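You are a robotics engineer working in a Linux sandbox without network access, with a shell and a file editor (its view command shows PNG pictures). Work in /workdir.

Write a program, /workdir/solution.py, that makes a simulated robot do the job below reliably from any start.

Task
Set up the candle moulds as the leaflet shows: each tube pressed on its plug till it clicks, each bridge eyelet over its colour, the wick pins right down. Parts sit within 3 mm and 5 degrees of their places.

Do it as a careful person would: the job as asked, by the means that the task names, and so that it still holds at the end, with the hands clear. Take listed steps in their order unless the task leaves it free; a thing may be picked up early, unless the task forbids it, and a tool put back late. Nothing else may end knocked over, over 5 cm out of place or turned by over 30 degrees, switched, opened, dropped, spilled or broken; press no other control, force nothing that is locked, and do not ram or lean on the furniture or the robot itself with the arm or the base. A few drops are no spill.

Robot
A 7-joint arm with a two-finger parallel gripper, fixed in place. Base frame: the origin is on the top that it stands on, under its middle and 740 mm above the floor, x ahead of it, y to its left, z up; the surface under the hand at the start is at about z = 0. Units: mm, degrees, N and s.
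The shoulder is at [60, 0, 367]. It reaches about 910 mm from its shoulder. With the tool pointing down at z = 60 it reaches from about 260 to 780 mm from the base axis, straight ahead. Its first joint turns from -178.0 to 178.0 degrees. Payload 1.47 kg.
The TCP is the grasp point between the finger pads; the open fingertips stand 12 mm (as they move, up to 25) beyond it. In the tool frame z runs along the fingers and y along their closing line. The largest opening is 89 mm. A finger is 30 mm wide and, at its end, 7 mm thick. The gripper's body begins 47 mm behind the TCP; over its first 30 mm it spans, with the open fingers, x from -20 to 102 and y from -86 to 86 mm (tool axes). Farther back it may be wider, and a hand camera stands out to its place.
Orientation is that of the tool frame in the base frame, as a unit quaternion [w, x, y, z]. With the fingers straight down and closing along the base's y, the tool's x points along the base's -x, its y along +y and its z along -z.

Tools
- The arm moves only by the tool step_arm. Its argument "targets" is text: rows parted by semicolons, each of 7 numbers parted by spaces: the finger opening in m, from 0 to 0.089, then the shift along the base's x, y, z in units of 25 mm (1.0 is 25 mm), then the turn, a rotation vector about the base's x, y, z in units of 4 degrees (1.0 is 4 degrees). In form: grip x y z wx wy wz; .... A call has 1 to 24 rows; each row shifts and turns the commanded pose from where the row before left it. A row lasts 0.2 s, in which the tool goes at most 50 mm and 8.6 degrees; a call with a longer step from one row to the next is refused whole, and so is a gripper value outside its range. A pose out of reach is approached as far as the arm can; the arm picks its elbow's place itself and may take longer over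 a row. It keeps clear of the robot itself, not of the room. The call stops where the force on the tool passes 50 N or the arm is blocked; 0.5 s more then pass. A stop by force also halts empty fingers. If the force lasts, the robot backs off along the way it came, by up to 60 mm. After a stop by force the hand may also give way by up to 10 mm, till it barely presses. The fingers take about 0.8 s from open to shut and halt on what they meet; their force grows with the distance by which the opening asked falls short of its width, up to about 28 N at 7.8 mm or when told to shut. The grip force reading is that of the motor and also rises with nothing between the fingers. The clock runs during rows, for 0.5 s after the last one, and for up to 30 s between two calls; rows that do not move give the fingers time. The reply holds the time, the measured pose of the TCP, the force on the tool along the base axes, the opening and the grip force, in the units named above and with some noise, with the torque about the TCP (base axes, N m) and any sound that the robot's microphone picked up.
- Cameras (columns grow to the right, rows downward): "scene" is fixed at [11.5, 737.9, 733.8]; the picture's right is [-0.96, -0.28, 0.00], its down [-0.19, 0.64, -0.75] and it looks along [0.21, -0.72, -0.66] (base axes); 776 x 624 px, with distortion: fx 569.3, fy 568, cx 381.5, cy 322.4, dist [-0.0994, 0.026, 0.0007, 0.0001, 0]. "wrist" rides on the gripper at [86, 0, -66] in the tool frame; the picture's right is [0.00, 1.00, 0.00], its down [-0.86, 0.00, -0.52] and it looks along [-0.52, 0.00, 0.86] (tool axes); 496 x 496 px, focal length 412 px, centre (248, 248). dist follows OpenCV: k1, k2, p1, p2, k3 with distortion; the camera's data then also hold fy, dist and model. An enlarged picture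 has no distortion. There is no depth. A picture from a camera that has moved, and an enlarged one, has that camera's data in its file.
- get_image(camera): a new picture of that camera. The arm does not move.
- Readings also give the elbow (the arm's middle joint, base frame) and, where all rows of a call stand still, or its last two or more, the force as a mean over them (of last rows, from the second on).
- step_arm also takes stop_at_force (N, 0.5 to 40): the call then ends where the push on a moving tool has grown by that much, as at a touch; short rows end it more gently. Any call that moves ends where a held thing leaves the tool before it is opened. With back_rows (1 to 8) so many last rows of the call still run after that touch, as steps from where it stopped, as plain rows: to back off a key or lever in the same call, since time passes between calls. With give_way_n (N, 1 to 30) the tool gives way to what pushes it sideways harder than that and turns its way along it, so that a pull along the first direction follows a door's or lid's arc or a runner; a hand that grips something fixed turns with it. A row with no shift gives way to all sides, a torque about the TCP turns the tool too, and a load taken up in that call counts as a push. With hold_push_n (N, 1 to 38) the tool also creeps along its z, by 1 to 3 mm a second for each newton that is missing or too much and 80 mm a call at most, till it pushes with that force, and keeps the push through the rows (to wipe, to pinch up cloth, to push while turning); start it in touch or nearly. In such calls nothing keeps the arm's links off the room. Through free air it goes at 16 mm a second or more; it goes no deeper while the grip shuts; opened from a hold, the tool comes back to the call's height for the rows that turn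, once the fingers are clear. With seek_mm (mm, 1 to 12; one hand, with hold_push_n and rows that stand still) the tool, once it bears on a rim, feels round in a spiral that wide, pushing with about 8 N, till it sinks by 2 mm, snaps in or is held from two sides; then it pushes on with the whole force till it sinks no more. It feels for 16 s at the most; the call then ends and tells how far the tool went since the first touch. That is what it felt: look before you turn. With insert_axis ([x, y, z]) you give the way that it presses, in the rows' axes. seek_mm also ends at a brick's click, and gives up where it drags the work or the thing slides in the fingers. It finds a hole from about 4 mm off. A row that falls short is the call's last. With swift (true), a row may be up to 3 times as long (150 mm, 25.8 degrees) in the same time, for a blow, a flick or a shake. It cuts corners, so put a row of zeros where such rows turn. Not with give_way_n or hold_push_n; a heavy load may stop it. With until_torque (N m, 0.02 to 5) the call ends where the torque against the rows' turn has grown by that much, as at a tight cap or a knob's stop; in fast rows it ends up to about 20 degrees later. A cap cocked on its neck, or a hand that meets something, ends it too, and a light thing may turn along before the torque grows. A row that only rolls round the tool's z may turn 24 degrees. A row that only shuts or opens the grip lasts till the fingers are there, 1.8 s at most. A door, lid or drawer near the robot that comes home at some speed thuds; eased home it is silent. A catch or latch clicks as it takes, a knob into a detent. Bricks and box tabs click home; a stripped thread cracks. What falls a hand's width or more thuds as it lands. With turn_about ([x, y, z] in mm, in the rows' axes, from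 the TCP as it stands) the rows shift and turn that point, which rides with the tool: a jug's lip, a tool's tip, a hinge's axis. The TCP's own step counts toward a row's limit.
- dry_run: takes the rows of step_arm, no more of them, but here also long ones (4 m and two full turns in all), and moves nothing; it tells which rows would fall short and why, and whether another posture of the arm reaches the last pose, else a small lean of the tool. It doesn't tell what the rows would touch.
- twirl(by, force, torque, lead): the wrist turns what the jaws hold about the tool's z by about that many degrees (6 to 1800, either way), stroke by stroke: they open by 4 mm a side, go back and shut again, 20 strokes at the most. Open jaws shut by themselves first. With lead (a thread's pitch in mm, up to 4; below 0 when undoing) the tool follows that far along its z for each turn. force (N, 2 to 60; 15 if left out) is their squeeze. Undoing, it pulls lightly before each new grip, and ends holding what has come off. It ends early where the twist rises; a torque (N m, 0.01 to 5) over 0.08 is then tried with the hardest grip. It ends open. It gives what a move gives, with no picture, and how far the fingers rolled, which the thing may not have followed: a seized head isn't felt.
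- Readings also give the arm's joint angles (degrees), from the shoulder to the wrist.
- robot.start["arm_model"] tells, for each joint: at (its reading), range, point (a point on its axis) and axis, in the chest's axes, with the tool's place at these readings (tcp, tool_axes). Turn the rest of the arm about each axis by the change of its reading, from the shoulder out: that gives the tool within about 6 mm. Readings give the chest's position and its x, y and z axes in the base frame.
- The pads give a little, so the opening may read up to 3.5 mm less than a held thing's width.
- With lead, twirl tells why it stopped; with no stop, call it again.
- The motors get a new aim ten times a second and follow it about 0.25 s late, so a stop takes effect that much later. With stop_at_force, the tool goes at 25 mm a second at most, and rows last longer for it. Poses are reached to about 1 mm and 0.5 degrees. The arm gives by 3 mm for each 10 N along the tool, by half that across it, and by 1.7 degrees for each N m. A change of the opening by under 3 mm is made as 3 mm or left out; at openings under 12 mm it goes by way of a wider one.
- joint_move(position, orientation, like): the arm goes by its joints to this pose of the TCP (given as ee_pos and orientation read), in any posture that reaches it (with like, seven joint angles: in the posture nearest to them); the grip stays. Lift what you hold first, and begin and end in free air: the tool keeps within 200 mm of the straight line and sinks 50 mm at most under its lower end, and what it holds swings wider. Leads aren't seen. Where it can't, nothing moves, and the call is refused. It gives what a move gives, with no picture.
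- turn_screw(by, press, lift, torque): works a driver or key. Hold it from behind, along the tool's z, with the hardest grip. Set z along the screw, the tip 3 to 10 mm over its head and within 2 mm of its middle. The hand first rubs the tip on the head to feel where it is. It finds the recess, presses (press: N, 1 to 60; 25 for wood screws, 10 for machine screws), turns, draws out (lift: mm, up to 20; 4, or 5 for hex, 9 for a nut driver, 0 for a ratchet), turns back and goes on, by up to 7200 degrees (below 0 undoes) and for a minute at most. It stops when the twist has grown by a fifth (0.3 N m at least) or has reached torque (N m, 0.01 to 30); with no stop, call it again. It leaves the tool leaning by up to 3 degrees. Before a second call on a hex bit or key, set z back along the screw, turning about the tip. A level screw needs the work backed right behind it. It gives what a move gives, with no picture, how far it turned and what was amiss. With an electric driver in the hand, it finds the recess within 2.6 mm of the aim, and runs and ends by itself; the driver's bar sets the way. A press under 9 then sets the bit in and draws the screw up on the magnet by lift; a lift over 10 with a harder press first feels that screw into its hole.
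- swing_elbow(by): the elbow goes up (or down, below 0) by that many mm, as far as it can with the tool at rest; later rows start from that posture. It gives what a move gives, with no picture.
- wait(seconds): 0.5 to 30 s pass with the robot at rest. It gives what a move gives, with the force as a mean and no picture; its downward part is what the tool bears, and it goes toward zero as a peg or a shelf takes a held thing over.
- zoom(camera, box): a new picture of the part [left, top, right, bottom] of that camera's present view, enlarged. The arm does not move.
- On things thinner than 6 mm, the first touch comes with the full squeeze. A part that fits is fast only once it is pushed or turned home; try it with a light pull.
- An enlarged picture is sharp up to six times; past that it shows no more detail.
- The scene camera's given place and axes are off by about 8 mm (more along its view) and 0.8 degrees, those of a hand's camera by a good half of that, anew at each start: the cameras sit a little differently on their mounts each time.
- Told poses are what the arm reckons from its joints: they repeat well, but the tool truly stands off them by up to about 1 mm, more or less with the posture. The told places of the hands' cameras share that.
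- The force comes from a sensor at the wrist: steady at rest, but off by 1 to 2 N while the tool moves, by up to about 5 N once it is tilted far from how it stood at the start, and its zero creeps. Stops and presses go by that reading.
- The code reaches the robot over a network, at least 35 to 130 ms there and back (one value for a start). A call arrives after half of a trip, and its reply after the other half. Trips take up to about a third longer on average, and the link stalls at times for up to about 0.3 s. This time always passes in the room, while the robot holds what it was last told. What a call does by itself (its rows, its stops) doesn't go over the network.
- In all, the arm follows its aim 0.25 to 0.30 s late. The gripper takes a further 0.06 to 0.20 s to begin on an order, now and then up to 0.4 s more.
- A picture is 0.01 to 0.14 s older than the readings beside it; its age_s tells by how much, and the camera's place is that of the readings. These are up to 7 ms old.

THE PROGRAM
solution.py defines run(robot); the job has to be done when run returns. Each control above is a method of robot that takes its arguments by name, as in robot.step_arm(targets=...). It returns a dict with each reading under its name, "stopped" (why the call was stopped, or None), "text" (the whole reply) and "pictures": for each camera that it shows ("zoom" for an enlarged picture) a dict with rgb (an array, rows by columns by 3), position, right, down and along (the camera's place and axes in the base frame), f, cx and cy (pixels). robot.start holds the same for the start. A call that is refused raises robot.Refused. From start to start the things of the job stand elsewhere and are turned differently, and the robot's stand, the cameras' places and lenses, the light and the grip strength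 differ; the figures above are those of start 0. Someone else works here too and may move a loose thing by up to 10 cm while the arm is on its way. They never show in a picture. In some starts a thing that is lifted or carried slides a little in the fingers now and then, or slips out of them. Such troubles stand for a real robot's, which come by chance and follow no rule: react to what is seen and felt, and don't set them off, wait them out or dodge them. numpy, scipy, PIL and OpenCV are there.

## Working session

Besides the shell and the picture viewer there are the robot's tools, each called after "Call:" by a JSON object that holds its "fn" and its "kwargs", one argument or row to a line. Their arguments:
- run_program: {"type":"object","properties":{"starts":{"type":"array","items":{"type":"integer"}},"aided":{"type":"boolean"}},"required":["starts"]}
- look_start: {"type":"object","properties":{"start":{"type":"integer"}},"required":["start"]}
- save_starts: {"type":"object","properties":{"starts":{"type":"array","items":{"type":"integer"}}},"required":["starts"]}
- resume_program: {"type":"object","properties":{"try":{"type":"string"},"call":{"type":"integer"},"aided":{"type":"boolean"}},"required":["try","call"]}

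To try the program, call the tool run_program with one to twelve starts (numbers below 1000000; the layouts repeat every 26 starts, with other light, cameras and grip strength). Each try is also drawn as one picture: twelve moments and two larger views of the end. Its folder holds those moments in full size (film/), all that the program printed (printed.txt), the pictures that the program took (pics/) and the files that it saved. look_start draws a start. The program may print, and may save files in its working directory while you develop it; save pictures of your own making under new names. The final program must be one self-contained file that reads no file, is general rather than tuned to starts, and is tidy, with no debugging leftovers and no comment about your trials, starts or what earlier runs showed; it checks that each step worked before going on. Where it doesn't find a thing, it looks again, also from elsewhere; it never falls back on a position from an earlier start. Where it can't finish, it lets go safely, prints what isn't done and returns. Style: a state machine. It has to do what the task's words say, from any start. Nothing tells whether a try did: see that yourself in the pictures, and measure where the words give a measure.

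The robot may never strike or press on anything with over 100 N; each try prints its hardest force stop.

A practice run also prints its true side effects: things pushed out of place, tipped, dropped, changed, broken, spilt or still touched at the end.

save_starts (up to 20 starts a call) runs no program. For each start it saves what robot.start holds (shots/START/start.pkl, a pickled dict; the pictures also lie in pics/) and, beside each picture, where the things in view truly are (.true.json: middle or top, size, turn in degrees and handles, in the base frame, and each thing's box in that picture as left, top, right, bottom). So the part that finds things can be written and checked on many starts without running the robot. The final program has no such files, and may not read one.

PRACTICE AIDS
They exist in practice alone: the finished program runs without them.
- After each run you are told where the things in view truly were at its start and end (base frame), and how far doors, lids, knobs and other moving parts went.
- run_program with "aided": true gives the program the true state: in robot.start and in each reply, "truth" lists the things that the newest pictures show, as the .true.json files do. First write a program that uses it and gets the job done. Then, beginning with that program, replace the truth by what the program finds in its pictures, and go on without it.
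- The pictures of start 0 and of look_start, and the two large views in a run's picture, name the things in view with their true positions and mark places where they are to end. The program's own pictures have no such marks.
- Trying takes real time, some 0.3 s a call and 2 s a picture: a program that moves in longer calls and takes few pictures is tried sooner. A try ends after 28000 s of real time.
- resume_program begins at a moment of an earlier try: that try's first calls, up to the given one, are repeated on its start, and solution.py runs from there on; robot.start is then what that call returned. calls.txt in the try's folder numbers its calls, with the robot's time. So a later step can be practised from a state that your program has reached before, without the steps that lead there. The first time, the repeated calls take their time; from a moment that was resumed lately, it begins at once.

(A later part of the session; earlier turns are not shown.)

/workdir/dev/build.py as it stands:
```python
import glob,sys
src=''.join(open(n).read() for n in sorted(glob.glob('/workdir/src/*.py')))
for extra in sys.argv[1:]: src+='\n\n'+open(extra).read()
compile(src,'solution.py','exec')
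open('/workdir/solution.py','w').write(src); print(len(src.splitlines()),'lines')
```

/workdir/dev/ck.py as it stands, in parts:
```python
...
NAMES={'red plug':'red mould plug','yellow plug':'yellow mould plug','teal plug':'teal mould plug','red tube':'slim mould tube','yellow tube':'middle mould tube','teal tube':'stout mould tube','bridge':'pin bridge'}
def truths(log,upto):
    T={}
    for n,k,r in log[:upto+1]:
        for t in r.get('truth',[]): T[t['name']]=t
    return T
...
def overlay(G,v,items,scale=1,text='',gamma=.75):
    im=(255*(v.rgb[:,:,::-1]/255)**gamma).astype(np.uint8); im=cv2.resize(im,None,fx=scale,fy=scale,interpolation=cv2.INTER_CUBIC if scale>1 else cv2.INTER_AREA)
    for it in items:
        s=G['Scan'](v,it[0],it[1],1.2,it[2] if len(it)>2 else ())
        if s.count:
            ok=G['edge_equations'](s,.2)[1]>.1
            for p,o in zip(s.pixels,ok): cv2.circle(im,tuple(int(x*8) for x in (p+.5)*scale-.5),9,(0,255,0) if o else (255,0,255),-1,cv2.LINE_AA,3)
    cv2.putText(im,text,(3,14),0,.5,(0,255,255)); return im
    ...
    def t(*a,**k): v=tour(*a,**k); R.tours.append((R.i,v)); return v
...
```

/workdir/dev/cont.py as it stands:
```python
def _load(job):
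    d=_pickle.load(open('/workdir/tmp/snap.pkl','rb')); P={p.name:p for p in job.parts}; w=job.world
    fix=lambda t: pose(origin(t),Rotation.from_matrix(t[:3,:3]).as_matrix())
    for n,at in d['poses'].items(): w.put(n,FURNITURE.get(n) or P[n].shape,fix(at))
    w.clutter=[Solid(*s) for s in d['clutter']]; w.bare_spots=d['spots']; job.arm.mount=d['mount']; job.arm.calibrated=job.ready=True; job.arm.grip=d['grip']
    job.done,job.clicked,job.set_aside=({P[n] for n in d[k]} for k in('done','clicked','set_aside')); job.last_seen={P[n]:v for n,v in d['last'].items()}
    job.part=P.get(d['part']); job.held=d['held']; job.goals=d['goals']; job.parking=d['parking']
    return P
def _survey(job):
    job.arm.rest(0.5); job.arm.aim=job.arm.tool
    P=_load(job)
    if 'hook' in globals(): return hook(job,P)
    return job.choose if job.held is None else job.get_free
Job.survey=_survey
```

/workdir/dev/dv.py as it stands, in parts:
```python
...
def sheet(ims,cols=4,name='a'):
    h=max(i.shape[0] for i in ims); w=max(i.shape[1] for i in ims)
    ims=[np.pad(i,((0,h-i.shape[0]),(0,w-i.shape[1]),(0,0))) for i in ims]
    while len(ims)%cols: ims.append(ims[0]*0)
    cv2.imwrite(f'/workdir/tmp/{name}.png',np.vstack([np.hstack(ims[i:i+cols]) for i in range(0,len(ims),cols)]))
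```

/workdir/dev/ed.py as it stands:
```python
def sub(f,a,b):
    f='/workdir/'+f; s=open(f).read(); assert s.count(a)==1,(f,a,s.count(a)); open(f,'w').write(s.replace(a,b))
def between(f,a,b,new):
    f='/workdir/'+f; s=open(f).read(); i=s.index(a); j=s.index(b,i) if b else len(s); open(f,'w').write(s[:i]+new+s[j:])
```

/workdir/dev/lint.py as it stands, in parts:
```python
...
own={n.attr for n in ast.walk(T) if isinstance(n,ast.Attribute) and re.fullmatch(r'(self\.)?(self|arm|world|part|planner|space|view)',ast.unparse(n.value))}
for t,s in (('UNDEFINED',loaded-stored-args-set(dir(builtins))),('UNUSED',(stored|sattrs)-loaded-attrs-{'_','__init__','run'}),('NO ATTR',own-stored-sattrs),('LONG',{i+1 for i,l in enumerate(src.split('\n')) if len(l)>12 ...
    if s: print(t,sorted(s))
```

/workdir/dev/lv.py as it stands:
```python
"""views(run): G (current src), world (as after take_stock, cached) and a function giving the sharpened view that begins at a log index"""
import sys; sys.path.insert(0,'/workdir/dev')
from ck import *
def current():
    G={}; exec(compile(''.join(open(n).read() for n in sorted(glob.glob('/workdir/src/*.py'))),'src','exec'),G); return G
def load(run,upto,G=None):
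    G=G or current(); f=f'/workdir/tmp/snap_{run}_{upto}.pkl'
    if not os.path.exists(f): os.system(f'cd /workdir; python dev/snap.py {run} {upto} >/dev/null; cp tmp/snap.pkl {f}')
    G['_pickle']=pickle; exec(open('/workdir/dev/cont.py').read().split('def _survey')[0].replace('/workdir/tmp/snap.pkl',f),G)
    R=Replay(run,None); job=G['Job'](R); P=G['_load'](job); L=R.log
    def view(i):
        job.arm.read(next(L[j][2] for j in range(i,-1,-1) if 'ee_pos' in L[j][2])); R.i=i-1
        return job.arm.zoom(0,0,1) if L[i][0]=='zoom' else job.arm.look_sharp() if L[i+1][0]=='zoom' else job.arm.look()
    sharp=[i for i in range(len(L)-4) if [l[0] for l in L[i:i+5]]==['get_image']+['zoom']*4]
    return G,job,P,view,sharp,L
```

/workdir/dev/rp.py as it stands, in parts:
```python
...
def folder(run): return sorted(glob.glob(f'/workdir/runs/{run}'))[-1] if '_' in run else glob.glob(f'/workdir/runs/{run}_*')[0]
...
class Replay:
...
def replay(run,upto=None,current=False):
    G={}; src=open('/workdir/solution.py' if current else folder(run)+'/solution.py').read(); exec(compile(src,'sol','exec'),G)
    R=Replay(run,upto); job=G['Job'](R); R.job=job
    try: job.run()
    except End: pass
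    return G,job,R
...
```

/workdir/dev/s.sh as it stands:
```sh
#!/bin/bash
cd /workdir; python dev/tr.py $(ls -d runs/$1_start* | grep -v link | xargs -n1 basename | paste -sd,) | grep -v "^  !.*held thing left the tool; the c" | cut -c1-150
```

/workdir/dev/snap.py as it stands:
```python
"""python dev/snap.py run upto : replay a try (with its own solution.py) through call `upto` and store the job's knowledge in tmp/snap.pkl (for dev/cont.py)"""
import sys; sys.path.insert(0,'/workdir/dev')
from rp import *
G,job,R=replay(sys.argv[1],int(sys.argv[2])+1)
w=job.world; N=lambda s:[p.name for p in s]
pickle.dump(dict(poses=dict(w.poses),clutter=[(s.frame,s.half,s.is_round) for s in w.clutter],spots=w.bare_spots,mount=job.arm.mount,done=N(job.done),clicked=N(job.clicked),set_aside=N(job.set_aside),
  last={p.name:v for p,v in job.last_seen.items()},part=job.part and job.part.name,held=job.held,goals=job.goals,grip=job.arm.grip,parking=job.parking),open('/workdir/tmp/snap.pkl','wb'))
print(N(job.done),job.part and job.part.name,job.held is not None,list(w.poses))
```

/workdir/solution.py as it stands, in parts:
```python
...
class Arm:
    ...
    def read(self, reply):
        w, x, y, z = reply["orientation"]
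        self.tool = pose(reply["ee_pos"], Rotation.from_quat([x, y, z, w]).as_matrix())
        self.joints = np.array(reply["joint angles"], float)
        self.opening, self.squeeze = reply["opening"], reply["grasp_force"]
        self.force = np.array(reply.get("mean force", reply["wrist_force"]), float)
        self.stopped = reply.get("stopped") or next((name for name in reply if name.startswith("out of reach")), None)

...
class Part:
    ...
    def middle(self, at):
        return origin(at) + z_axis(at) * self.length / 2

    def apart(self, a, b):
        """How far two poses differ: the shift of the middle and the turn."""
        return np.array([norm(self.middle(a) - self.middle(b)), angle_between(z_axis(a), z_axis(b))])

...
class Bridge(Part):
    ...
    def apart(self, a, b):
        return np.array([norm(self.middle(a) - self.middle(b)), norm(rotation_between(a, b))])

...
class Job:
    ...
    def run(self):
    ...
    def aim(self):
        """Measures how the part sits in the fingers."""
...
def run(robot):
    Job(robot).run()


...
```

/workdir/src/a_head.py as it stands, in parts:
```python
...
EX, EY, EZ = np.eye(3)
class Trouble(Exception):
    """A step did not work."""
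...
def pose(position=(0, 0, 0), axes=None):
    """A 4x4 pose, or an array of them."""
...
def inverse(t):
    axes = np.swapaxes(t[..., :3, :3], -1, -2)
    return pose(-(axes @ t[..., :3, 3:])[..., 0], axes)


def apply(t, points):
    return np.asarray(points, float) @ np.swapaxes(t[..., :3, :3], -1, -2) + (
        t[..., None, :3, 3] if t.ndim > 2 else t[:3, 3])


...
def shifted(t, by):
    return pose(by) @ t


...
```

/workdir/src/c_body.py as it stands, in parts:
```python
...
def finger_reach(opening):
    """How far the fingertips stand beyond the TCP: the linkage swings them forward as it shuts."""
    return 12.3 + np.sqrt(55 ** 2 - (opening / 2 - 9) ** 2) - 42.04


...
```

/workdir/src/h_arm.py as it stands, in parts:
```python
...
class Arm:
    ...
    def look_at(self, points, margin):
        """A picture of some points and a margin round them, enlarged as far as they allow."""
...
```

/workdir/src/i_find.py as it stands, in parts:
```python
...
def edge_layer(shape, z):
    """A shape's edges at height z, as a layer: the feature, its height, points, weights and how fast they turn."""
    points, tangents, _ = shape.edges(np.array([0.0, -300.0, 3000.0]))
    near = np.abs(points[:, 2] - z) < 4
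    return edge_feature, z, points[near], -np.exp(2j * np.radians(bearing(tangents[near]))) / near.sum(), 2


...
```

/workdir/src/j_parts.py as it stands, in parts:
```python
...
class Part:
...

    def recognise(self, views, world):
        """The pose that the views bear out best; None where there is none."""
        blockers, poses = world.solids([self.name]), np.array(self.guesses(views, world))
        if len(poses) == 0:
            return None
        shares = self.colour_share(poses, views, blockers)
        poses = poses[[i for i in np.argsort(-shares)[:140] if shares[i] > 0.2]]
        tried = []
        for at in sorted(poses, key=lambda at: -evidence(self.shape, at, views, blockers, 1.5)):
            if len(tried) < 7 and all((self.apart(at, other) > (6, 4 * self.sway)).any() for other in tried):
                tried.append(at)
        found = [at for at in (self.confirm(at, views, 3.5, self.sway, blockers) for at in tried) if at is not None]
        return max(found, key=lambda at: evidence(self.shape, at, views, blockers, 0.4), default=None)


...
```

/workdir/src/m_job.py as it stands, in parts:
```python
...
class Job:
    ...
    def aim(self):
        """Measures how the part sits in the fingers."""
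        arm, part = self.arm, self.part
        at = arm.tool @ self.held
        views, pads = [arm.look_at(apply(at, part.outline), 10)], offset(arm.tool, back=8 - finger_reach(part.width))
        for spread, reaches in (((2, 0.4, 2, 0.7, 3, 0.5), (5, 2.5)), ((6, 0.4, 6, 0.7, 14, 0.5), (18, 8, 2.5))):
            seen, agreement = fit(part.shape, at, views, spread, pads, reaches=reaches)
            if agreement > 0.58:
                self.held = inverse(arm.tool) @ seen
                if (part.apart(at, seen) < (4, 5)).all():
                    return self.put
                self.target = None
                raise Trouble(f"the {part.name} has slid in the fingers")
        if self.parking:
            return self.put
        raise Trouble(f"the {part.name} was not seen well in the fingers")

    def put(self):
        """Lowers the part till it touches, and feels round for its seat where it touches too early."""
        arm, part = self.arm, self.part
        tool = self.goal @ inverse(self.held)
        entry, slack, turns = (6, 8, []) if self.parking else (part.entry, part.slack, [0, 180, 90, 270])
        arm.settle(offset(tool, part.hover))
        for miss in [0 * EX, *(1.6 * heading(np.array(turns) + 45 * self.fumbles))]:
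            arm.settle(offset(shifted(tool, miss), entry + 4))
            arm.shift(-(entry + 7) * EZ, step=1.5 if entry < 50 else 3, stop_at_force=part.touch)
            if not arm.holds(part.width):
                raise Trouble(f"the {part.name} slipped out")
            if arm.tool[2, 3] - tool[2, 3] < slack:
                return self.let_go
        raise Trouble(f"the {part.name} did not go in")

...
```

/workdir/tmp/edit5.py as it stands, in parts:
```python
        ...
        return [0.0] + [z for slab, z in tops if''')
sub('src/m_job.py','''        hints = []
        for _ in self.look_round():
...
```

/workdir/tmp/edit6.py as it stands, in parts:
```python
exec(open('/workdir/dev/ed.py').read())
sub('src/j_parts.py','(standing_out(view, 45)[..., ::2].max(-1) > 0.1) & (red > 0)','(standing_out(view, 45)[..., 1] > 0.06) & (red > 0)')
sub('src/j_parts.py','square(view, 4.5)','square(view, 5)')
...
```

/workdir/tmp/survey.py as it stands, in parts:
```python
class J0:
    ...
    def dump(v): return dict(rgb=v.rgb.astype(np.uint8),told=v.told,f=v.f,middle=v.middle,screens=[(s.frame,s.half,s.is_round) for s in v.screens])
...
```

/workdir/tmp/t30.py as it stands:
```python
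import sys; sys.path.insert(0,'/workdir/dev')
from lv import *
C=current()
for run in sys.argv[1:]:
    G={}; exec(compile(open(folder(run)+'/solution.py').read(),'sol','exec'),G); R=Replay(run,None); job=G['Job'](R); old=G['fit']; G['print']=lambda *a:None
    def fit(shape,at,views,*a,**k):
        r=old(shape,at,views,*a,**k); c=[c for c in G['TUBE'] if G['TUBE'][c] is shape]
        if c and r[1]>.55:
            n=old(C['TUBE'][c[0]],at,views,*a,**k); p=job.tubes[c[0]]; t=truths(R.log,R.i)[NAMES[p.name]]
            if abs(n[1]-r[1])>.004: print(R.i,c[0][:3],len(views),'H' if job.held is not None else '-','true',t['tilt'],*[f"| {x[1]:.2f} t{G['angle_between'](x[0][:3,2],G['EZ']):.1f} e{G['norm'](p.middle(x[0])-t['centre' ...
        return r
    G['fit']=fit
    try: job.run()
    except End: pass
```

```bash
cd /workdir && grep -n "\.edges(" src/*.py; sed -i 's/points, tangents, _ = shape.edges/points, tangents = shape.edges/' src/i_find.py; echo "exec(compile(src,'src','exec'),{})" >> dev/lint.py; sed -i "s/-set(dir(builtins)))/-set(dir(builtins))-{'refusal'})/" dev/lint.py; python dev/lint.py && { python tmp/t30.py 039_start17 > tmp/o1.txt & python tmp/t30.py 038_start30; wait; cat tmp/o1.txt; }
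```

```text
src/f_vision.py:96:        points, tangents = shape.edges(apply(inverse(at), view.eye))
src/i_find.py:42:    points, tangents, _ = shape.edges(np.array([0.0, -300.0, 3000.0]))
DIVERGED 94 step_arm joint_move
DIVERGED 98 joint_move step_arm
```

```bash
cd /workdir && sed -n 1,32p dev/rp.py | cut -c1-220; ls runs/039_start17 runs/038_start30; ls runs/039_start17/pics | wc -l;  ls runs/038_start30/pics | wc -l; python tmp/t30.py 039_start17
```

```text
"""replay(run, upto=None, src=None) re-runs a try offline with the solution.py stored in its folder (or the current src)"""
import pickle,glob,os,sys,cv2,numpy as np
np.set_printoptions(precision=2,suppress=True,linewidth=170)
class End(BaseException): pass
def folder(run): return sorted(glob.glob(f'/workdir/runs/{run}'))[-1] if '_' in run else glob.glob(f'/workdir/runs/{run}_*')[0]
def getlog(run): return pickle.load(open(folder(run)+'/log.pkl','rb'))
class Replay:
    replay=1
    class Refused(Exception): pass
    def __init__(s,run,upto):
        s.dir=folder(run); s.log=getlog(run); s.i=0; s.upto=upto; s.files={}
        files=[f for f in sorted(glob.glob(s.dir+'/pics/*.png'),key=lambda f:int(os.path.basename(f).split('_')[0])) if not os.path.basename(f).startswith('000')]
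        k=0
        for i,(n,kw,r) in enumerate(s.log):
            if i and r.get('pictures'): s.files[i]=files[k] if k<len(files) else None; k+=1
        s.start=s.log[0][2]; s.start=dict(s.start,pictures={})
    def reply(s,i):
        r=dict(s.log[i][2])
        if r.get('pictures'): r['pictures']={k:dict(p,rgb=cv2.imread(s.files[i])[:,:,::-1]) for k,p in r['pictures'].items()}
        return r
    def __getattr__(s,name):
        def f(**kw):
            s.i+=1
            if s.i>=min(len(s.log),s.upto or 1e9): raise End()
            if s.log[s.i][0]!=name: print('DIVERGED',s.i,name,s.log[s.i][0]); raise End()
            if 'refused' in s.log[s.i][2]: raise s.Refused(s.log[s.i][2]['refused'])
            return s.reply(s.i)
        return f
def replay(run,upto=None,current=False):
    G={}; src=open('/workdir/solution.py' if current else folder(run)+'/solution.py').read(); exec(compile(src,'sol','exec'),G)
    R=Replay(run,upto); job=G['Job'](R); R.job=job
    try: job.run()
runs/038_start30:
calls.txt
film
film.png
log.pkl
pics
printed.txt
solution.py
trace.txt

runs/039_start17:
calls.txt
film
film.png
log.pkl
pics
printed.txt
solution.py
trace.txt
248
236
DIVERGED 98 joint_move step_arm
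```

```bash
cd /workdir && sed -i "s/n=old(C\[/n=C['fit'](C[/" tmp/t30.py; python tmp/t30.py 039_start17 > tmp/o1.txt & python tmp/t30.py 038_start30; wait; cat tmp/o1.txt
```

```text
188 tea 1 - true 0 | 0.94 t1.7 e1.3 | 0.95 t0.4 e0.3
146 yel 1 - true 0 | 0.92 t0.1 e0.4 | 0.92 t0.1 e0.4
467 tea 1 H true 5 | 0.96 t0.1 e2.7 | 0.83 t4.2 e0.8
532 tea 1 H true 4 | 0.98 t1.7 e3.2 | 0.92 t1.9 e3.2
570 tea 1 H true 5 | 0.98 t0.8 e2.6 | 0.78 t1.2 e2.3
591 tea 1 - true 0 | 0.92 t0.1 e0.4 | 0.92 t0.1 e0.4
```

```bash
cd /workdir && cat > tmp/t31.py <<'E'
import sys; sys.path.insert(0,'/workdir/dev')
from lv import *
C=current(); run='039_start17'
if not os.path.exists('tmp/aims.pkl'):
    G={}; exec(compile(open(folder(run)+'/solution.py').read(),'sol','exec'),G); R=Replay(run,572); job=G['Job'](R); aim=job.aim; A=[]
    def f(): A.append((R.i+1,job.part.colour,job.held)); return aim()
    job.aim=f
    try: job.run()
    except End: pass
    pickle.dump(A,open('tmp/aims.pkl','wb'))
G,job,P,view,sharp,L=load(run,100,C); ims=[]
for i,c,held in pickle.load(open('tmp/aims.pkl','rb'))[-4:]:
    v=view(i); p=job.tubes[c]; at=job.arm.tool@held; pads=G['offset'](job.arm.tool,back=8-G['finger_reach'](p.width)); t=truths(L,i)[NAMES[p.name]]; o=''
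    for spread,reaches in (((2, 0.4, 2, 0.7, 3, 0.5), (5, 2.5)), ((6, 0.4, 6, 0.7, 14, 0.5), (18, 8, 2.5)), ((2, 0.4, 2, 0.7, 4, 0.5), (10, 5, 2.5))):
        if len(reaches)==3 and reaches[0]==10: at=a; pads=G['pose'](G['apply'](a,np.array([0,0,70.])),pads[:3,:3]); spread=(.5,.3,.5,1,4,.5)
        a,g=G['fit'](p.shape,at,[v],spread,pads,reaches=reaches); o+=f"| {g:.2f} t{G['angle_between'](a[:3,2],G['EZ']):.1f} e{G['norm'](p.middle(a)-t['centre']):.1f} "
    print(i,t['tilt'],o); ims.append(overlay(G,v,[(p.shape,a)],350/v.size[0]))
sheet(ims)
E
python tmp/t31.py | grep -v Setb
```

```text
430 6 | 0.48 t0.9 e16.2 | 0.98 t5.9 e1.1 | 0.98 t5.9 e1.1 
467 5 | 0.83 t4.2 e0.8 | 0.73 t0.7 e2.3 | 0.82 t4.2 e0.9 
532 4 | 0.92 t1.9 e3.2 | 0.98 t3.8 e0.6 | 0.98 t3.8 e0.6 
570 5 | 0.78 t1.2 e2.3 | 0.97 t5.2 e1.3 | 0.97 t5.3 e1.3 
```

View /workdir/tmp/a.png

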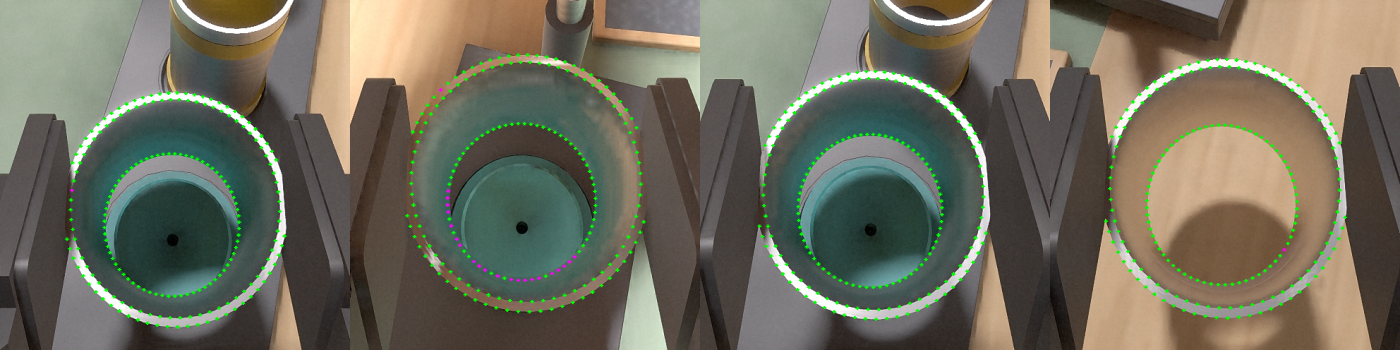

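```bash
cd /workdir && cat > tmp/t32.py <<'E'
import sys; sys.path.insert(0,'/workdir/dev')
from lv import *
C=current(); CP={p.name:p for p in [C['Bridge']()]+[C[k](c) for k in('Plug','Tube','Pin') for c in C['COLOURS']]}
for run in sys.argv[1:]:
    G={}; exec(compile(open(folder(run)+'/solution.py').read(),'sol','exec'),G); R=Replay(run,None); job=G['Job'](R); old=G['fit']; G['print']=lambda *a:None; O=[]
    def fit(shape,at,views,spread,*a,**k):
        if tuple(spread)==(2, 0.4, 2, 0.7, 3, 0.5):
            p=CP[job.part.name]; n=C['fit'](p.shape,at,views,spread,*a,**k); w=C['fit'](p.shape,at,views,(6, 0.4, 6, 0.7, 14, 0.5),*a,reaches=(18,8,2.5)); d=p.apart(n[0],w[0])
            e=lambda x:min(C['norm'](p.middle(x)-t['centre']) for t in R.log[R.i][2]['truth']+R.log[R.i-1][2]['truth'])
            O.append(f"{p.name[:3]}{p.name[-3:]} {n[1]:.2f}/{w[1]:.2f} d{d[0]:.1f},{d[1]:.0f} e{e(n[0]):.1f}/{e(w[0]):.1f}" if (d>(.7,1.2)).any() else '.')
        return old(shape,at,views,spread,*a,**k)
    G['fit']=fit
    try: job.run()
    except End: pass
    print(run,*O,flush=True)
E
export OMP_NUM_THREADS=1; timeout 570 python tmp/t32.py 039_start17 038_start12 038_start15 > tmp/o1.txt & timeout 570 python tmp/t32.py 038_start30 038_start11 039_start31 035_start24; wait; cat tmp/o1.txt
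```

```text
038_start30 . . . teaube 0.52/0.63 d9.0,1 e11.1/2.9 . . . . . . .
038_start11 . redlug 0.64/0.57 d4.7,0 e0.5/4.6 . yelube 0.98/0.73 d1.8,1 e0.6/1.6 . . bridge 0.90/0.89 d1.1,1 e1.0/2.0 . . .
039_start31 teaube 0.49/0.44 d17.5,10 e39.0/52.5 teaube 0.58/0.97 d7.7,1 e8.0/1.0 . . . . . . . . . .
035_start24 . . . . teaube 0.85/0.77 d7.9,15 e1.5/6.8 teaube 0.87/0.74 d6.1,11 e0.6/5.9 . . . . . . .
039_start17 . . . . . teaube 0.48/0.98 d15.6,5 e16.2/1.1 teaube 0.83/0.73 d2.1,4 e0.8/2.3 teaube 0.92/0.98 d3.4,6 e3.2/0.6 teaube 0.78/0.97 d2.5,4 e2.3/1.3 . . . . .
038_start12 . . . . . . . . . . . . . . . .
038_start15 . redlug 0.69/0.47 d13.0,11 e0.8/13.6 . . . . . . . . .
```

```bash
cd /workdir && cat > tmp/e1.py <<'E'
exec(open('dev/ed.py').read())
f='src/m_job.py'
between(f,'        views, pads = [arm.look_at(apply(at, part.outline), 10)]','    def put(self):','''        seen = part.in_fingers(at, arm.tool, arm.look_at(apply(at, part.outline), 10))
        if seen is None and not self.parking:
            raise Trouble(f"the {part.name} was not seen well in the fingers")
        if seen is not None:
            self.held = inverse(arm.tool) @ seen
            if (part.apart(at, seen) > (4, 5)).any():
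                self.target = None
                raise Trouble(f"the {part.name} has slid in the fingers")
        return self.put

''')
f='src/j_parts.py'
sub(f,'''    def recognise(self, views, world):
        """The pose that the views bear out best''','''    def in_fingers(self, at, tool, view):
        """Its pose between the pads, where it may have swung or slid down from a guess; None where it is not seen."""
        pads = tool @ pose((finger_reach(self.width) - 8) * EZ)
        seen, agreement = fit(self.shape, at, [view], (2, 0.4, 2, 0.7, 3, 0.5), pads, reaches=(5, 2.5))
        for guess in shifted(at, np.outer((0, -20, -38), EZ)):
            slid = fit(self.shape, guess, [view], (6, 0.4, 6, 0.7, 14, 0.5), pads, reaches=(18, 8, 2.5))
            if slid[1] > agreement + 0.02:
                seen, agreement = slid
            if agreement > 0.58:
                return seen
        return None

    def recognise(self, views, world):
        """The pose that the views bear out best''')
E
python tmp/e1.py; python dev/lint.py; python - <<'E' | grep -v Setb
import sys; sys.path.insert(0,'/workdir/dev')
from lv import *
G0,j0,R=replay('039_start31',132); held=j0.held
G,job,P,view,sharp,L=load('039_start31',100); v=view(132); p=job.tubes['teal']; a=p.in_fingers(job.arm.tool@held,job.arm.tool,v); print(a is not None and (p.middle(a),a[:3,2]))
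E
python dev/build.py dev/wrap.py
```

```text
(array([ -0.45, 390.96,  57.86]), array([-0.01, -0.01,  1.  ]))
2336 lines
```

```bash
cd /workdir && cat > tmp/e1.py <<'E'
exec(open('dev/ed.py').read())
f='src/j_parts.py'
between(f,'        pads = tool @ pose((finger_reach','    def recognise(self','''        def slid(down):
            return fit(self.shape, shifted(at, -down * EZ), [view], (6, 0.4, 6, 0.7, 14, 0.5), pads, (), (18, 8, 2.5))

        pads = tool @ pose((finger_reach(self.width) - 8) * EZ)
        near, far = fit(self.shape, at, [view], (2, 0.4, 2, 0.7, 3, 0.5), pads, (), (5, 2.5)), slid(0)
        seen, agreement = far if far[1] > near[1] + 0.02 else near
        if agreement < 0.58:
            seen, agreement = max(map(slid, (12, 24, 36, 48)), key=lambda found: found[1])
        return seen if agreement > 0.58 else None

''')
E
python tmp/e1.py; python dev/lint.py; python - <<'E' | grep -v Setb
import sys; sys.path.insert(0,'/workdir/dev')
from lv import *
G0,j0,R=replay('039_start31',132); held=j0.held
G,job,P,view,sharp,L=load('039_start31',100); v=view(132); p=job.tubes['teal']; f=G['fit']
def fit(*a): r=f(*a); print(p.middle(r[0]),r[1]); return r
G['fit']=fit
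a=p.in_fingers(job.arm.tool@held,job.arm.tool,v); print(a is not None and (p.middle(a),a[:3,2]))
E
python dev/build.py dev/wrap.py
```

```text
[ -0.52 391.17  74.  ] 0.4927536231884058
[  5.4  379.69  85.87] 0.43795620437956206
[ -2.08 393.98  63.28] 0.45248868778280543
[ -0.27 390.89  53.46] 0.6893939393939394
[ -0.12 390.77  35.22] 0.9622641509433962
[ -0.11 390.76  35.21] 0.9575471698113207
(array([ -0.12, 390.77,  35.22]), array([-0.,  0.,  1.]))
2336 lines
```

Call:
{"fn": "run_program", "kwargs": {
  "starts": [53,54,55,68,74],
  "aided": true
}}

```text
start 53: the program ran to its end; ended at 1534 s after 1091 calls; force stops 0; side effects: none; picture: runs/040_start53/film.png
truly, at the start (base frame, mm): candle mould stand middle [321.0, -258.0, 62.0], turned -91.0 degrees; red mould plug middle [200.0, -8.0, 19.0], turned -147.0 degrees; wick pin middle [225.0, -500.0, 63.0], turned -78.0 degrees; yellow mould plug middle [271.0, -29.0, 19.0], turned 2.0 degrees; wick pin middle [238.0, -558.0, 63.0], turned -78.0 degrees; teal mould plug middle [365.0, -45.0, 19.0], turned -90.0 degrees; wick pin middle [250.0, -617.0, 63.0], turned -78.0 degrees; pin bridge middle [170.0, -572.0, 21.0], turned -78.0 degrees; slim mould tube middle [188.0, 53.0, 24.0], turned -53.0 degrees; middle mould tube middle [282.0, 46.0, 28.0], turned -121.0 degrees; stout mould tube middle [397.0, 40.0, 32.0], turned 179.0 degrees; pin board middle [204.0, -565.0, 27.0], turned -78.0 degrees; leaflet middle [531.0, -236.0, 133.0], turned -92.0 degrees
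truly, at the end (base frame, mm): candle mould stand middle [321.0, -258.0, 62.0], turned -91.0 degrees; red mould plug middle [322.0, -188.0, 31.0], turned -103.0 degrees; wick pin middle [322.0, -189.0, 80.0], turned -76.0 degrees; yellow mould plug middle [321.0, -253.0, 31.0], turned -2.0 degrees; wick pin middle [321.0, -254.0, 80.0], turned -91.0 degrees; teal mould plug middle [320.0, -324.0, 31.0], turned -91.0 degrees; wick pin middle [320.0, -325.0, 80.0], turned -62.0 degrees; pin bridge middle [321.0, -259.0, 113.0], turned -91.0 degrees; slim mould tube middle [322.0, -188.0, 69.0], turned 94.0 degrees; middle mould tube middle [321.0, -253.0, 69.0], turned -80.0 degrees; stout mould tube middle [320.0, -324.0, 69.0], turned -139.0 degrees; tube board middle [295.0, 0.0, 4.0], turned -90.0 degrees; leaflet middle [531.0, -236.0, 133.0], turned -92.0 degrees; purple towel middle [261.0, 271.0, 28.0], its own corners [[201.0, 327.0, 55.0], [168.0, 218.0, 33.0], [318.0, 208.0, 38.0], [352.0, 324.0, 8.0]], 18% lying open; green linen box middle [260.0, 270.0, 35.0], turned -90.0 degrees
The candle moulds are set up.

start 54: the program ran to its end; ended at 1081 s after 700 calls; force stops 0; side effects: none; picture: runs/040_start54/film.png
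truly, at the start (base frame, mm): candle mould stand middle [268.0, 87.0, 62.0], turned -109.0 degrees; red mould plug middle [145.0, 335.0, 19.0], turned -144.0 degrees; wick pin middle [225.0, -151.0, 63.0], turned -90.0 degrees; yellow mould plug middle [224.0, 313.0, 19.0], turned 74.0 degrees; wick pin middle [225.0, -211.0, 63.0], turned -90.0 degrees; teal mould plug middle [313.0, 311.0, 19.0], turned -87.0 degrees; wick pin middle [225.0, -271.0, 63.0], turned -90.0 degrees; pin bridge middle [155.0, -210.0, 21.0], turned -90.0 degrees; slim mould tube middle [159.0, 393.0, 43.0], turned -87.0 degrees; middle mould tube middle [234.0, 397.0, 43.0], turned -87.0 degrees; stout mould tube middle [309.0, 401.0, 43.0], turned -87.0 degrees; leaflet middle [493.0, 142.0, 133.0], turned -90.0 degrees; pin board middle [190.0, -210.0, 27.0], turned -90.0 degrees
truly, at the end (base frame, mm): candle mould stand middle [268.0, 87.0, 62.0], turned -109.0 degrees; red mould plug middle [291.0, 153.0, 31.0], turned 167.0 degrees; wick pin middle [291.0, 152.0, 80.0], turned -95.0 degrees; yellow mould plug middle [271.0, 92.0, 31.0], turned 70.0 degrees; wick pin middle [270.0, 92.0, 80.0], turned -95.0 degrees; teal mould plug middle [246.0, 24.0, 31.0], turned -91.0 degrees; wick pin middle [246.0, 24.0, 80.0], turned -33.0 degrees; pin bridge middle [268.0, 86.0, 113.0], turned -109.0 degrees; slim mould tube middle [291.0, 153.0, 69.0], turned -91.0 degrees; middle mould tube middle [271.0, 92.0, 69.0], turned -76.0 degrees; stout mould tube middle [246.0, 24.0, 69.0], turned -91.0 degrees; pin board middle [190.0, -210.0, 27.0], turned -90.0 degrees; leaflet middle [493.0, 142.0, 133.0], turned -90.0 degrees; teal t-shirt middle [390.0, -413.0, 30.0], its own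 corners (two of the hem, then the upper outer ends) [[336.0, -429.0, 1.0], [349.0, -367.0, 1.0], [372.0, -317.0, 1.0], [435.0, -431.0, 1.0]], the middle of its top edge [378.0, -362.0, 33.0], 21% lying open
The candle moulds are set up.

start 55: the program ran to its end; ended at 1256 s after 866 calls; force stops 0; side effects: none; picture: runs/040_start55/film.png
truly, at the start (base frame, mm): candle mould stand middle [463.0, 18.0, 62.0], turned -135.0 degrees; red mould plug middle [591.0, 226.0, 19.0], turned -178.0 degrees; wick pin middle [252.0, -110.0, 63.0], turned -139.0 degrees; yellow mould plug middle [605.0, 121.0, 19.0], turned 62.0 degrees; wick pin middle [207.0, -149.0, 63.0], turned -139.0 degrees; teal mould plug middle [677.0, 89.0, 18.0], turned -32.0 degrees; wick pin middle [161.0, -188.0, 63.0], turned -139.0 degrees; pin bridge middle [162.0, -96.0, 21.0], turned -139.0 degrees; slim mould tube middle [571.0, 294.0, 24.0], turned -58.0 degrees; middle mould tube middle [661.0, 251.0, 43.0], turned -135.0 degrees; stout mould tube middle [714.0, 198.0, 43.0], turned -135.0 degrees; leaflet middle [633.0, -152.0, 133.0], turned -135.0 degrees; teal t-shirt middle [196.0, -427.0, 30.0], its own corners (two of the hem, then the upper outer ends) [[146.0, -400.0, 1.0], [199.0, -364.0, 1.0], [251.0, -346.0, 1.0], [215.0, -470.0, 1.0]], the middle of its top edge [224.0, -382.0, 33.0], 21% lying open; pin board middle [185.0, -122.0, 27.0], turned -139.0 degrees
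truly, at the end (base frame, mm): candle mould stand middle [463.0, 18.0, 62.0], turned -135.0 degrees; red mould plug middle [513.0, 67.0, 31.0], turned -179.0 degrees; wick pin middle [514.0, 67.0, 80.0], turned -135.0 degrees; yellow mould plug middle [468.0, 22.0, 31.0], turned 77.0 degrees; wick pin middle [468.0, 21.0, 80.0], turned -75.0 degrees; teal mould plug middle [417.0, -29.0, 31.0], turned -117.0 degrees; wick pin middle [244.0, -171.0, 9.0], turned 123.0 degrees; pin bridge middle [464.0, 17.0, 113.0], turned -135.0 degrees; slim mould tube middle [513.0, 67.0, 69.0], turned 108.0 degrees; middle mould tube middle [468.0, 22.0, 69.0], turned -134.0 degrees; stout mould tube middle [417.0, -29.0, 69.0], turned -120.0 degrees; pin board middle [185.0, -122.0, 27.0], turned -139.0 degrees; leaflet middle [633.0, -152.0, 133.0], turned -135.0 degrees
Not done: wick pin (teal).

start 68: the program ran to its end; ended at 1204 s after 799 calls; force stops 0; side effects: none; picture: runs/040_start68/film.png
truly, at the start (base frame, mm): candle mould stand middle [279.0, -88.0, 62.0], turned -136.0 degrees; red mould plug middle [324.0, 146.0, 19.0], turned 54.0 degrees; wick pin middle [88.0, -230.0, 63.0], turned -136.0 degrees; yellow mould plug middle [402.0, 133.0, 19.0], turned -166.0 degrees; wick pin middle [45.0, -272.0, 63.0], turned -136.0 degrees; teal mould plug middle [479.0, 22.0, 19.0], turned -118.0 degrees; wick pin middle [2.0, -313.0, 63.0], turned -136.0 degrees; pin bridge middle [-3.0, -221.0, 21.0], turned -136.0 degrees; slim mould tube middle [385.0, 209.0, 24.0], turned -67.0 degrees; middle mould tube middle [520.0, 155.0, 28.0], turned -156.0 degrees; stout mould tube middle [589.0, -16.0, 24.0], turned 89.0 degrees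; leaflet middle [449.0, -235.0, 133.0], turned -138.0 degrees
truly, at the end (base frame, mm): candle mould stand middle [279.0, -88.0, 62.0], turned -136.0 degrees; red mould plug middle [331.0, -40.0, 31.0], turned 53.0 degrees; wick pin middle [331.0, -41.0, 80.0], turned -137.0 degrees; yellow mould plug middle [284.0, -85.0, 31.0], turned 58.0 degrees; wick pin middle [284.0, -85.0, 80.0], turned -137.0 degrees; teal mould plug middle [231.0, -134.0, 31.0], turned 45.0 degrees; wick pin middle [231.0, -133.0, 80.0], turned 27.0 degrees; pin bridge middle [279.0, -88.0, 113.0], turned -137.0 degrees; slim mould tube middle [331.0, -40.0, 69.0], turned 130.0 degrees; middle mould tube middle [284.0, -85.0, 69.0], turned -65.0 degrees; stout mould tube middle [231.0, -134.0, 69.0], turned 85.0 degrees; pin board middle [21.0, -246.0, 27.0], turned -136.0 degrees; leaflet middle [447.0, -236.0, 133.0], turned -138.0 degrees; teal t-shirt middle [19.0, -533.0, 30.0], its own corners (two of the hem, then the upper outer ends) [[-31.0, -506.0, 1.0], [22.0, -470.0, 1.0], [74.0, -452.0, 1.0], [38.0, -577.0, 1.0]], the middle of its top edge [47.0, -488.0, 33.0], 21% lying open
The candle moulds are set up.

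start 74: the program ran to its end; ended at 1262 s after 848 calls; force stops 0; side effects: none; picture: runs/040_start74/film.png
truly, at the start (base frame, mm): candle mould stand middle [323.0, -62.0, 62.0], turned -86.0 degrees; red mould plug middle [174.0, 119.0, 17.0], turned -103.0 degrees; wick pin middle [265.0, -296.0, 63.0], turned -85.0 degrees; yellow mould plug middle [281.0, 116.0, 19.0], turned 175.0 degrees; wick pin middle [270.0, -355.0, 63.0], turned -85.0 degrees; teal mould plug middle [398.0, 143.0, 19.0], turned 135.0 degrees; wick pin middle [274.0, -415.0, 63.0], turned -85.0 degrees; pin bridge middle [200.0, -360.0, 21.0], turned -85.0 degrees; slim mould tube middle [237.0, 231.0, 24.0], turned -31.0 degrees; middle mould tube middle [314.0, 181.0, 28.0], turned -106.0 degrees; stout mould tube middle [407.0, 231.0, 32.0], turned -60.0 degrees; pin board middle [235.0, -357.0, 27.0], turned -85.0 degrees; leaflet middle [556.0, -75.0, 133.0], turned -88.0 degrees; teal t-shirt middle [440.0, -563.0, 30.0], its own corners (two of the hem, then the upper outer ends) [[386.0, -579.0, 1.0], [399.0, -517.0, 1.0], [422.0, -467.0, 1.0], [485.0, -580.0, 1.0]], the middle of its top edge [428.0, -512.0, 33.0], 21% lying open
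truly, at the end (base frame, mm): candle mould stand middle [323.0, -62.0, 62.0], turned -86.0 degrees; red mould plug middle [319.0, 7.0, 31.0], turned -67.0 degrees; wick pin middle [319.0, 6.0, 80.0], turned -87.0 degrees; yellow mould plug middle [323.0, -56.0, 31.0], turned 119.0 degrees; wick pin middle [323.0, -57.0, 80.0], turned -87.0 degrees; teal mould plug middle [327.0, -129.0, 31.0], turned -11.0 degrees; wick pin middle [327.0, -129.0, 80.0], turned -86.0 degrees; pin bridge middle [323.0, -63.0, 113.0], turned -86.0 degrees; slim mould tube middle [319.0, 7.0, 69.0], turned 82.0 degrees; middle mould tube middle [323.0, -56.0, 69.0], turned 44.0 degrees; stout mould tube middle [327.0, -129.0, 69.0], turned -117.0 degrees; tube board middle [295.0, 200.0, 4.0], turned -90.0 degrees; leaflet middle [556.0, -75.0, 133.0], turned -88.0 degrees; purple towel middle [261.0, 471.0, 28.0], its own corners [[201.0, 527.0, 55.0], [168.0, 418.0, 33.0], [318.0, 408.0, 38.0], [352.0, 524.0, 8.0]], 18% lying open; green linen box middle [260.0, 470.0, 35.0], turned -90.0 degrees
The candle moulds are set up.
```

```bash
cd /workdir && dev/s.sh 040 2>&1 | head -150; wc -l src/*.py
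```

```text
== 040_start53
100 156s take red tube park open=31.6 lean=21
139 216s take yellow tub park open=39.2 lean=45
    ~143 yellow mould [271, -29, 19]->[226, -60, 19] tilt 0 hand 71 (142)
197 300s take teal tube park open=47.9 lean=47
284 428s reach yellow plu TROUBLE the yellow plug is not where it should be [0.05 d[1.5,-0.3,-0.1] r1.8] [0.11 d[-1.4,-6.1,-0.0] r4.2]
296 454s search yellow plu
331 496s take yellow plu park open=42.8 lean=15
419 607s take red plug open=51.2 lean=0 TROUBLE the hand met something on its way to the red plug
424 636s search red plug
460 667s take red plug open=50.7 lean=0 TROUBLE the hand met something on its way to the red plug
467 697s search red plug
499 732s take red plug park open=34.7 lean=30
FINAL  red:0,0 yel:1,0 tea:0,0 sli:0,0 mid:1,0 sto:0,0 pin:1,0 pin:1,-1/1 pin:2,-1 pin:1,-1/1
end 1534s real 1959s calls 1092
== 040_start54
FINAL  red:0,0 yel:1,0 tea:1,0 sli:0,0 mid:1,0 sto:1,0 pin:1,0 pin:1,-1 pin:1,-1 pin:1,-1
end 1081s real 1460s calls 701
== 040_start55
566 861s carry pin (teal) TROUBLE the arm stopped on its way: stopped in row 5: the held thing left the tool; the commanded pose is now the measured o
594 916s search pin (teal)
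672 1008s choose pin (teal) TROUBLE the wick pin (teal) cannot be taken where it lies
674 1036s search pin (teal)
698 1036s choose pin (teal) TROUBLE the wick pin (teal) cannot be taken where it lies
700 1074s search pin (teal)
727 1074s choose pin (teal) TROUBLE the wick pin (teal) cannot be taken where it lies
729 1108s search pin (teal)
754 1108s choose pin (teal) TROUBLE the wick pin (teal) cannot be taken where it lies
756 1146s search pin (teal)
783 1146s choose pin (teal) TROUBLE the wick pin (teal) cannot be taken where it lies
785 1178s search pin (teal)
810 1178s choose pin (teal) TROUBLE the wick pin (teal) cannot be taken where it lies
812 1216s search pin (teal)
839 1216s choose pin (teal) TROUBLE the wick pin (teal) cannot be taken where it lies
841 1247s search pin (teal)
866 1247s choose pin (teal) TROUBLE the wick pin (teal) cannot be taken where it lies
FINAL  red:1,0 yel:1,0 tea:1,0 sli:1,0 mid:1,0 sto:1,0 pin:1,0 pin:2,-1 pin:1,-1 pin:72,-1
end 1256s real 1679s calls 867
== 040_start68
99 173s take red tube park open=31.3 lean=15
FINAL  red:2,0 yel:1,0 tea:1,0 sli:2,0 mid:1,0 sto:1,0 pin:0,0 pin:2,-1 pin:1,-1 pin:1,-1
end 1204s real 1570s calls 800
== 040_start74
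101 170s take teal tube park open=48.1 lean=45
244 386s take red plug park open=34.8 lean=18
495 743s take red tube open=47.6 lean=15 TROUBLE the hand met something on its way to the red tube
500 772s search red tube
FINAL  red:1,-0 yel:0,-0 tea:1,-0 sli:1,-0 mid:0,-0 sto:1,-0 pin:1,-0 pin:2,-1 pin:1,-1 pin:1,-1
end 1262s real 1650s calls 849
   133 src/a_head.py
    79 src/b_kin.py
    44 src/c_body.py
   132 src/d_solids.py
    66 src/e_shapes.py
   249 src/f_vision.py
   116 src/g_space.py
   156 src/h_arm.py
   137 src/i_find.py
   370 src/j_parts.py
   106 src/k_world.py
   122 src/l_plan.py
   551 src/m_job.py
  2261 total
```

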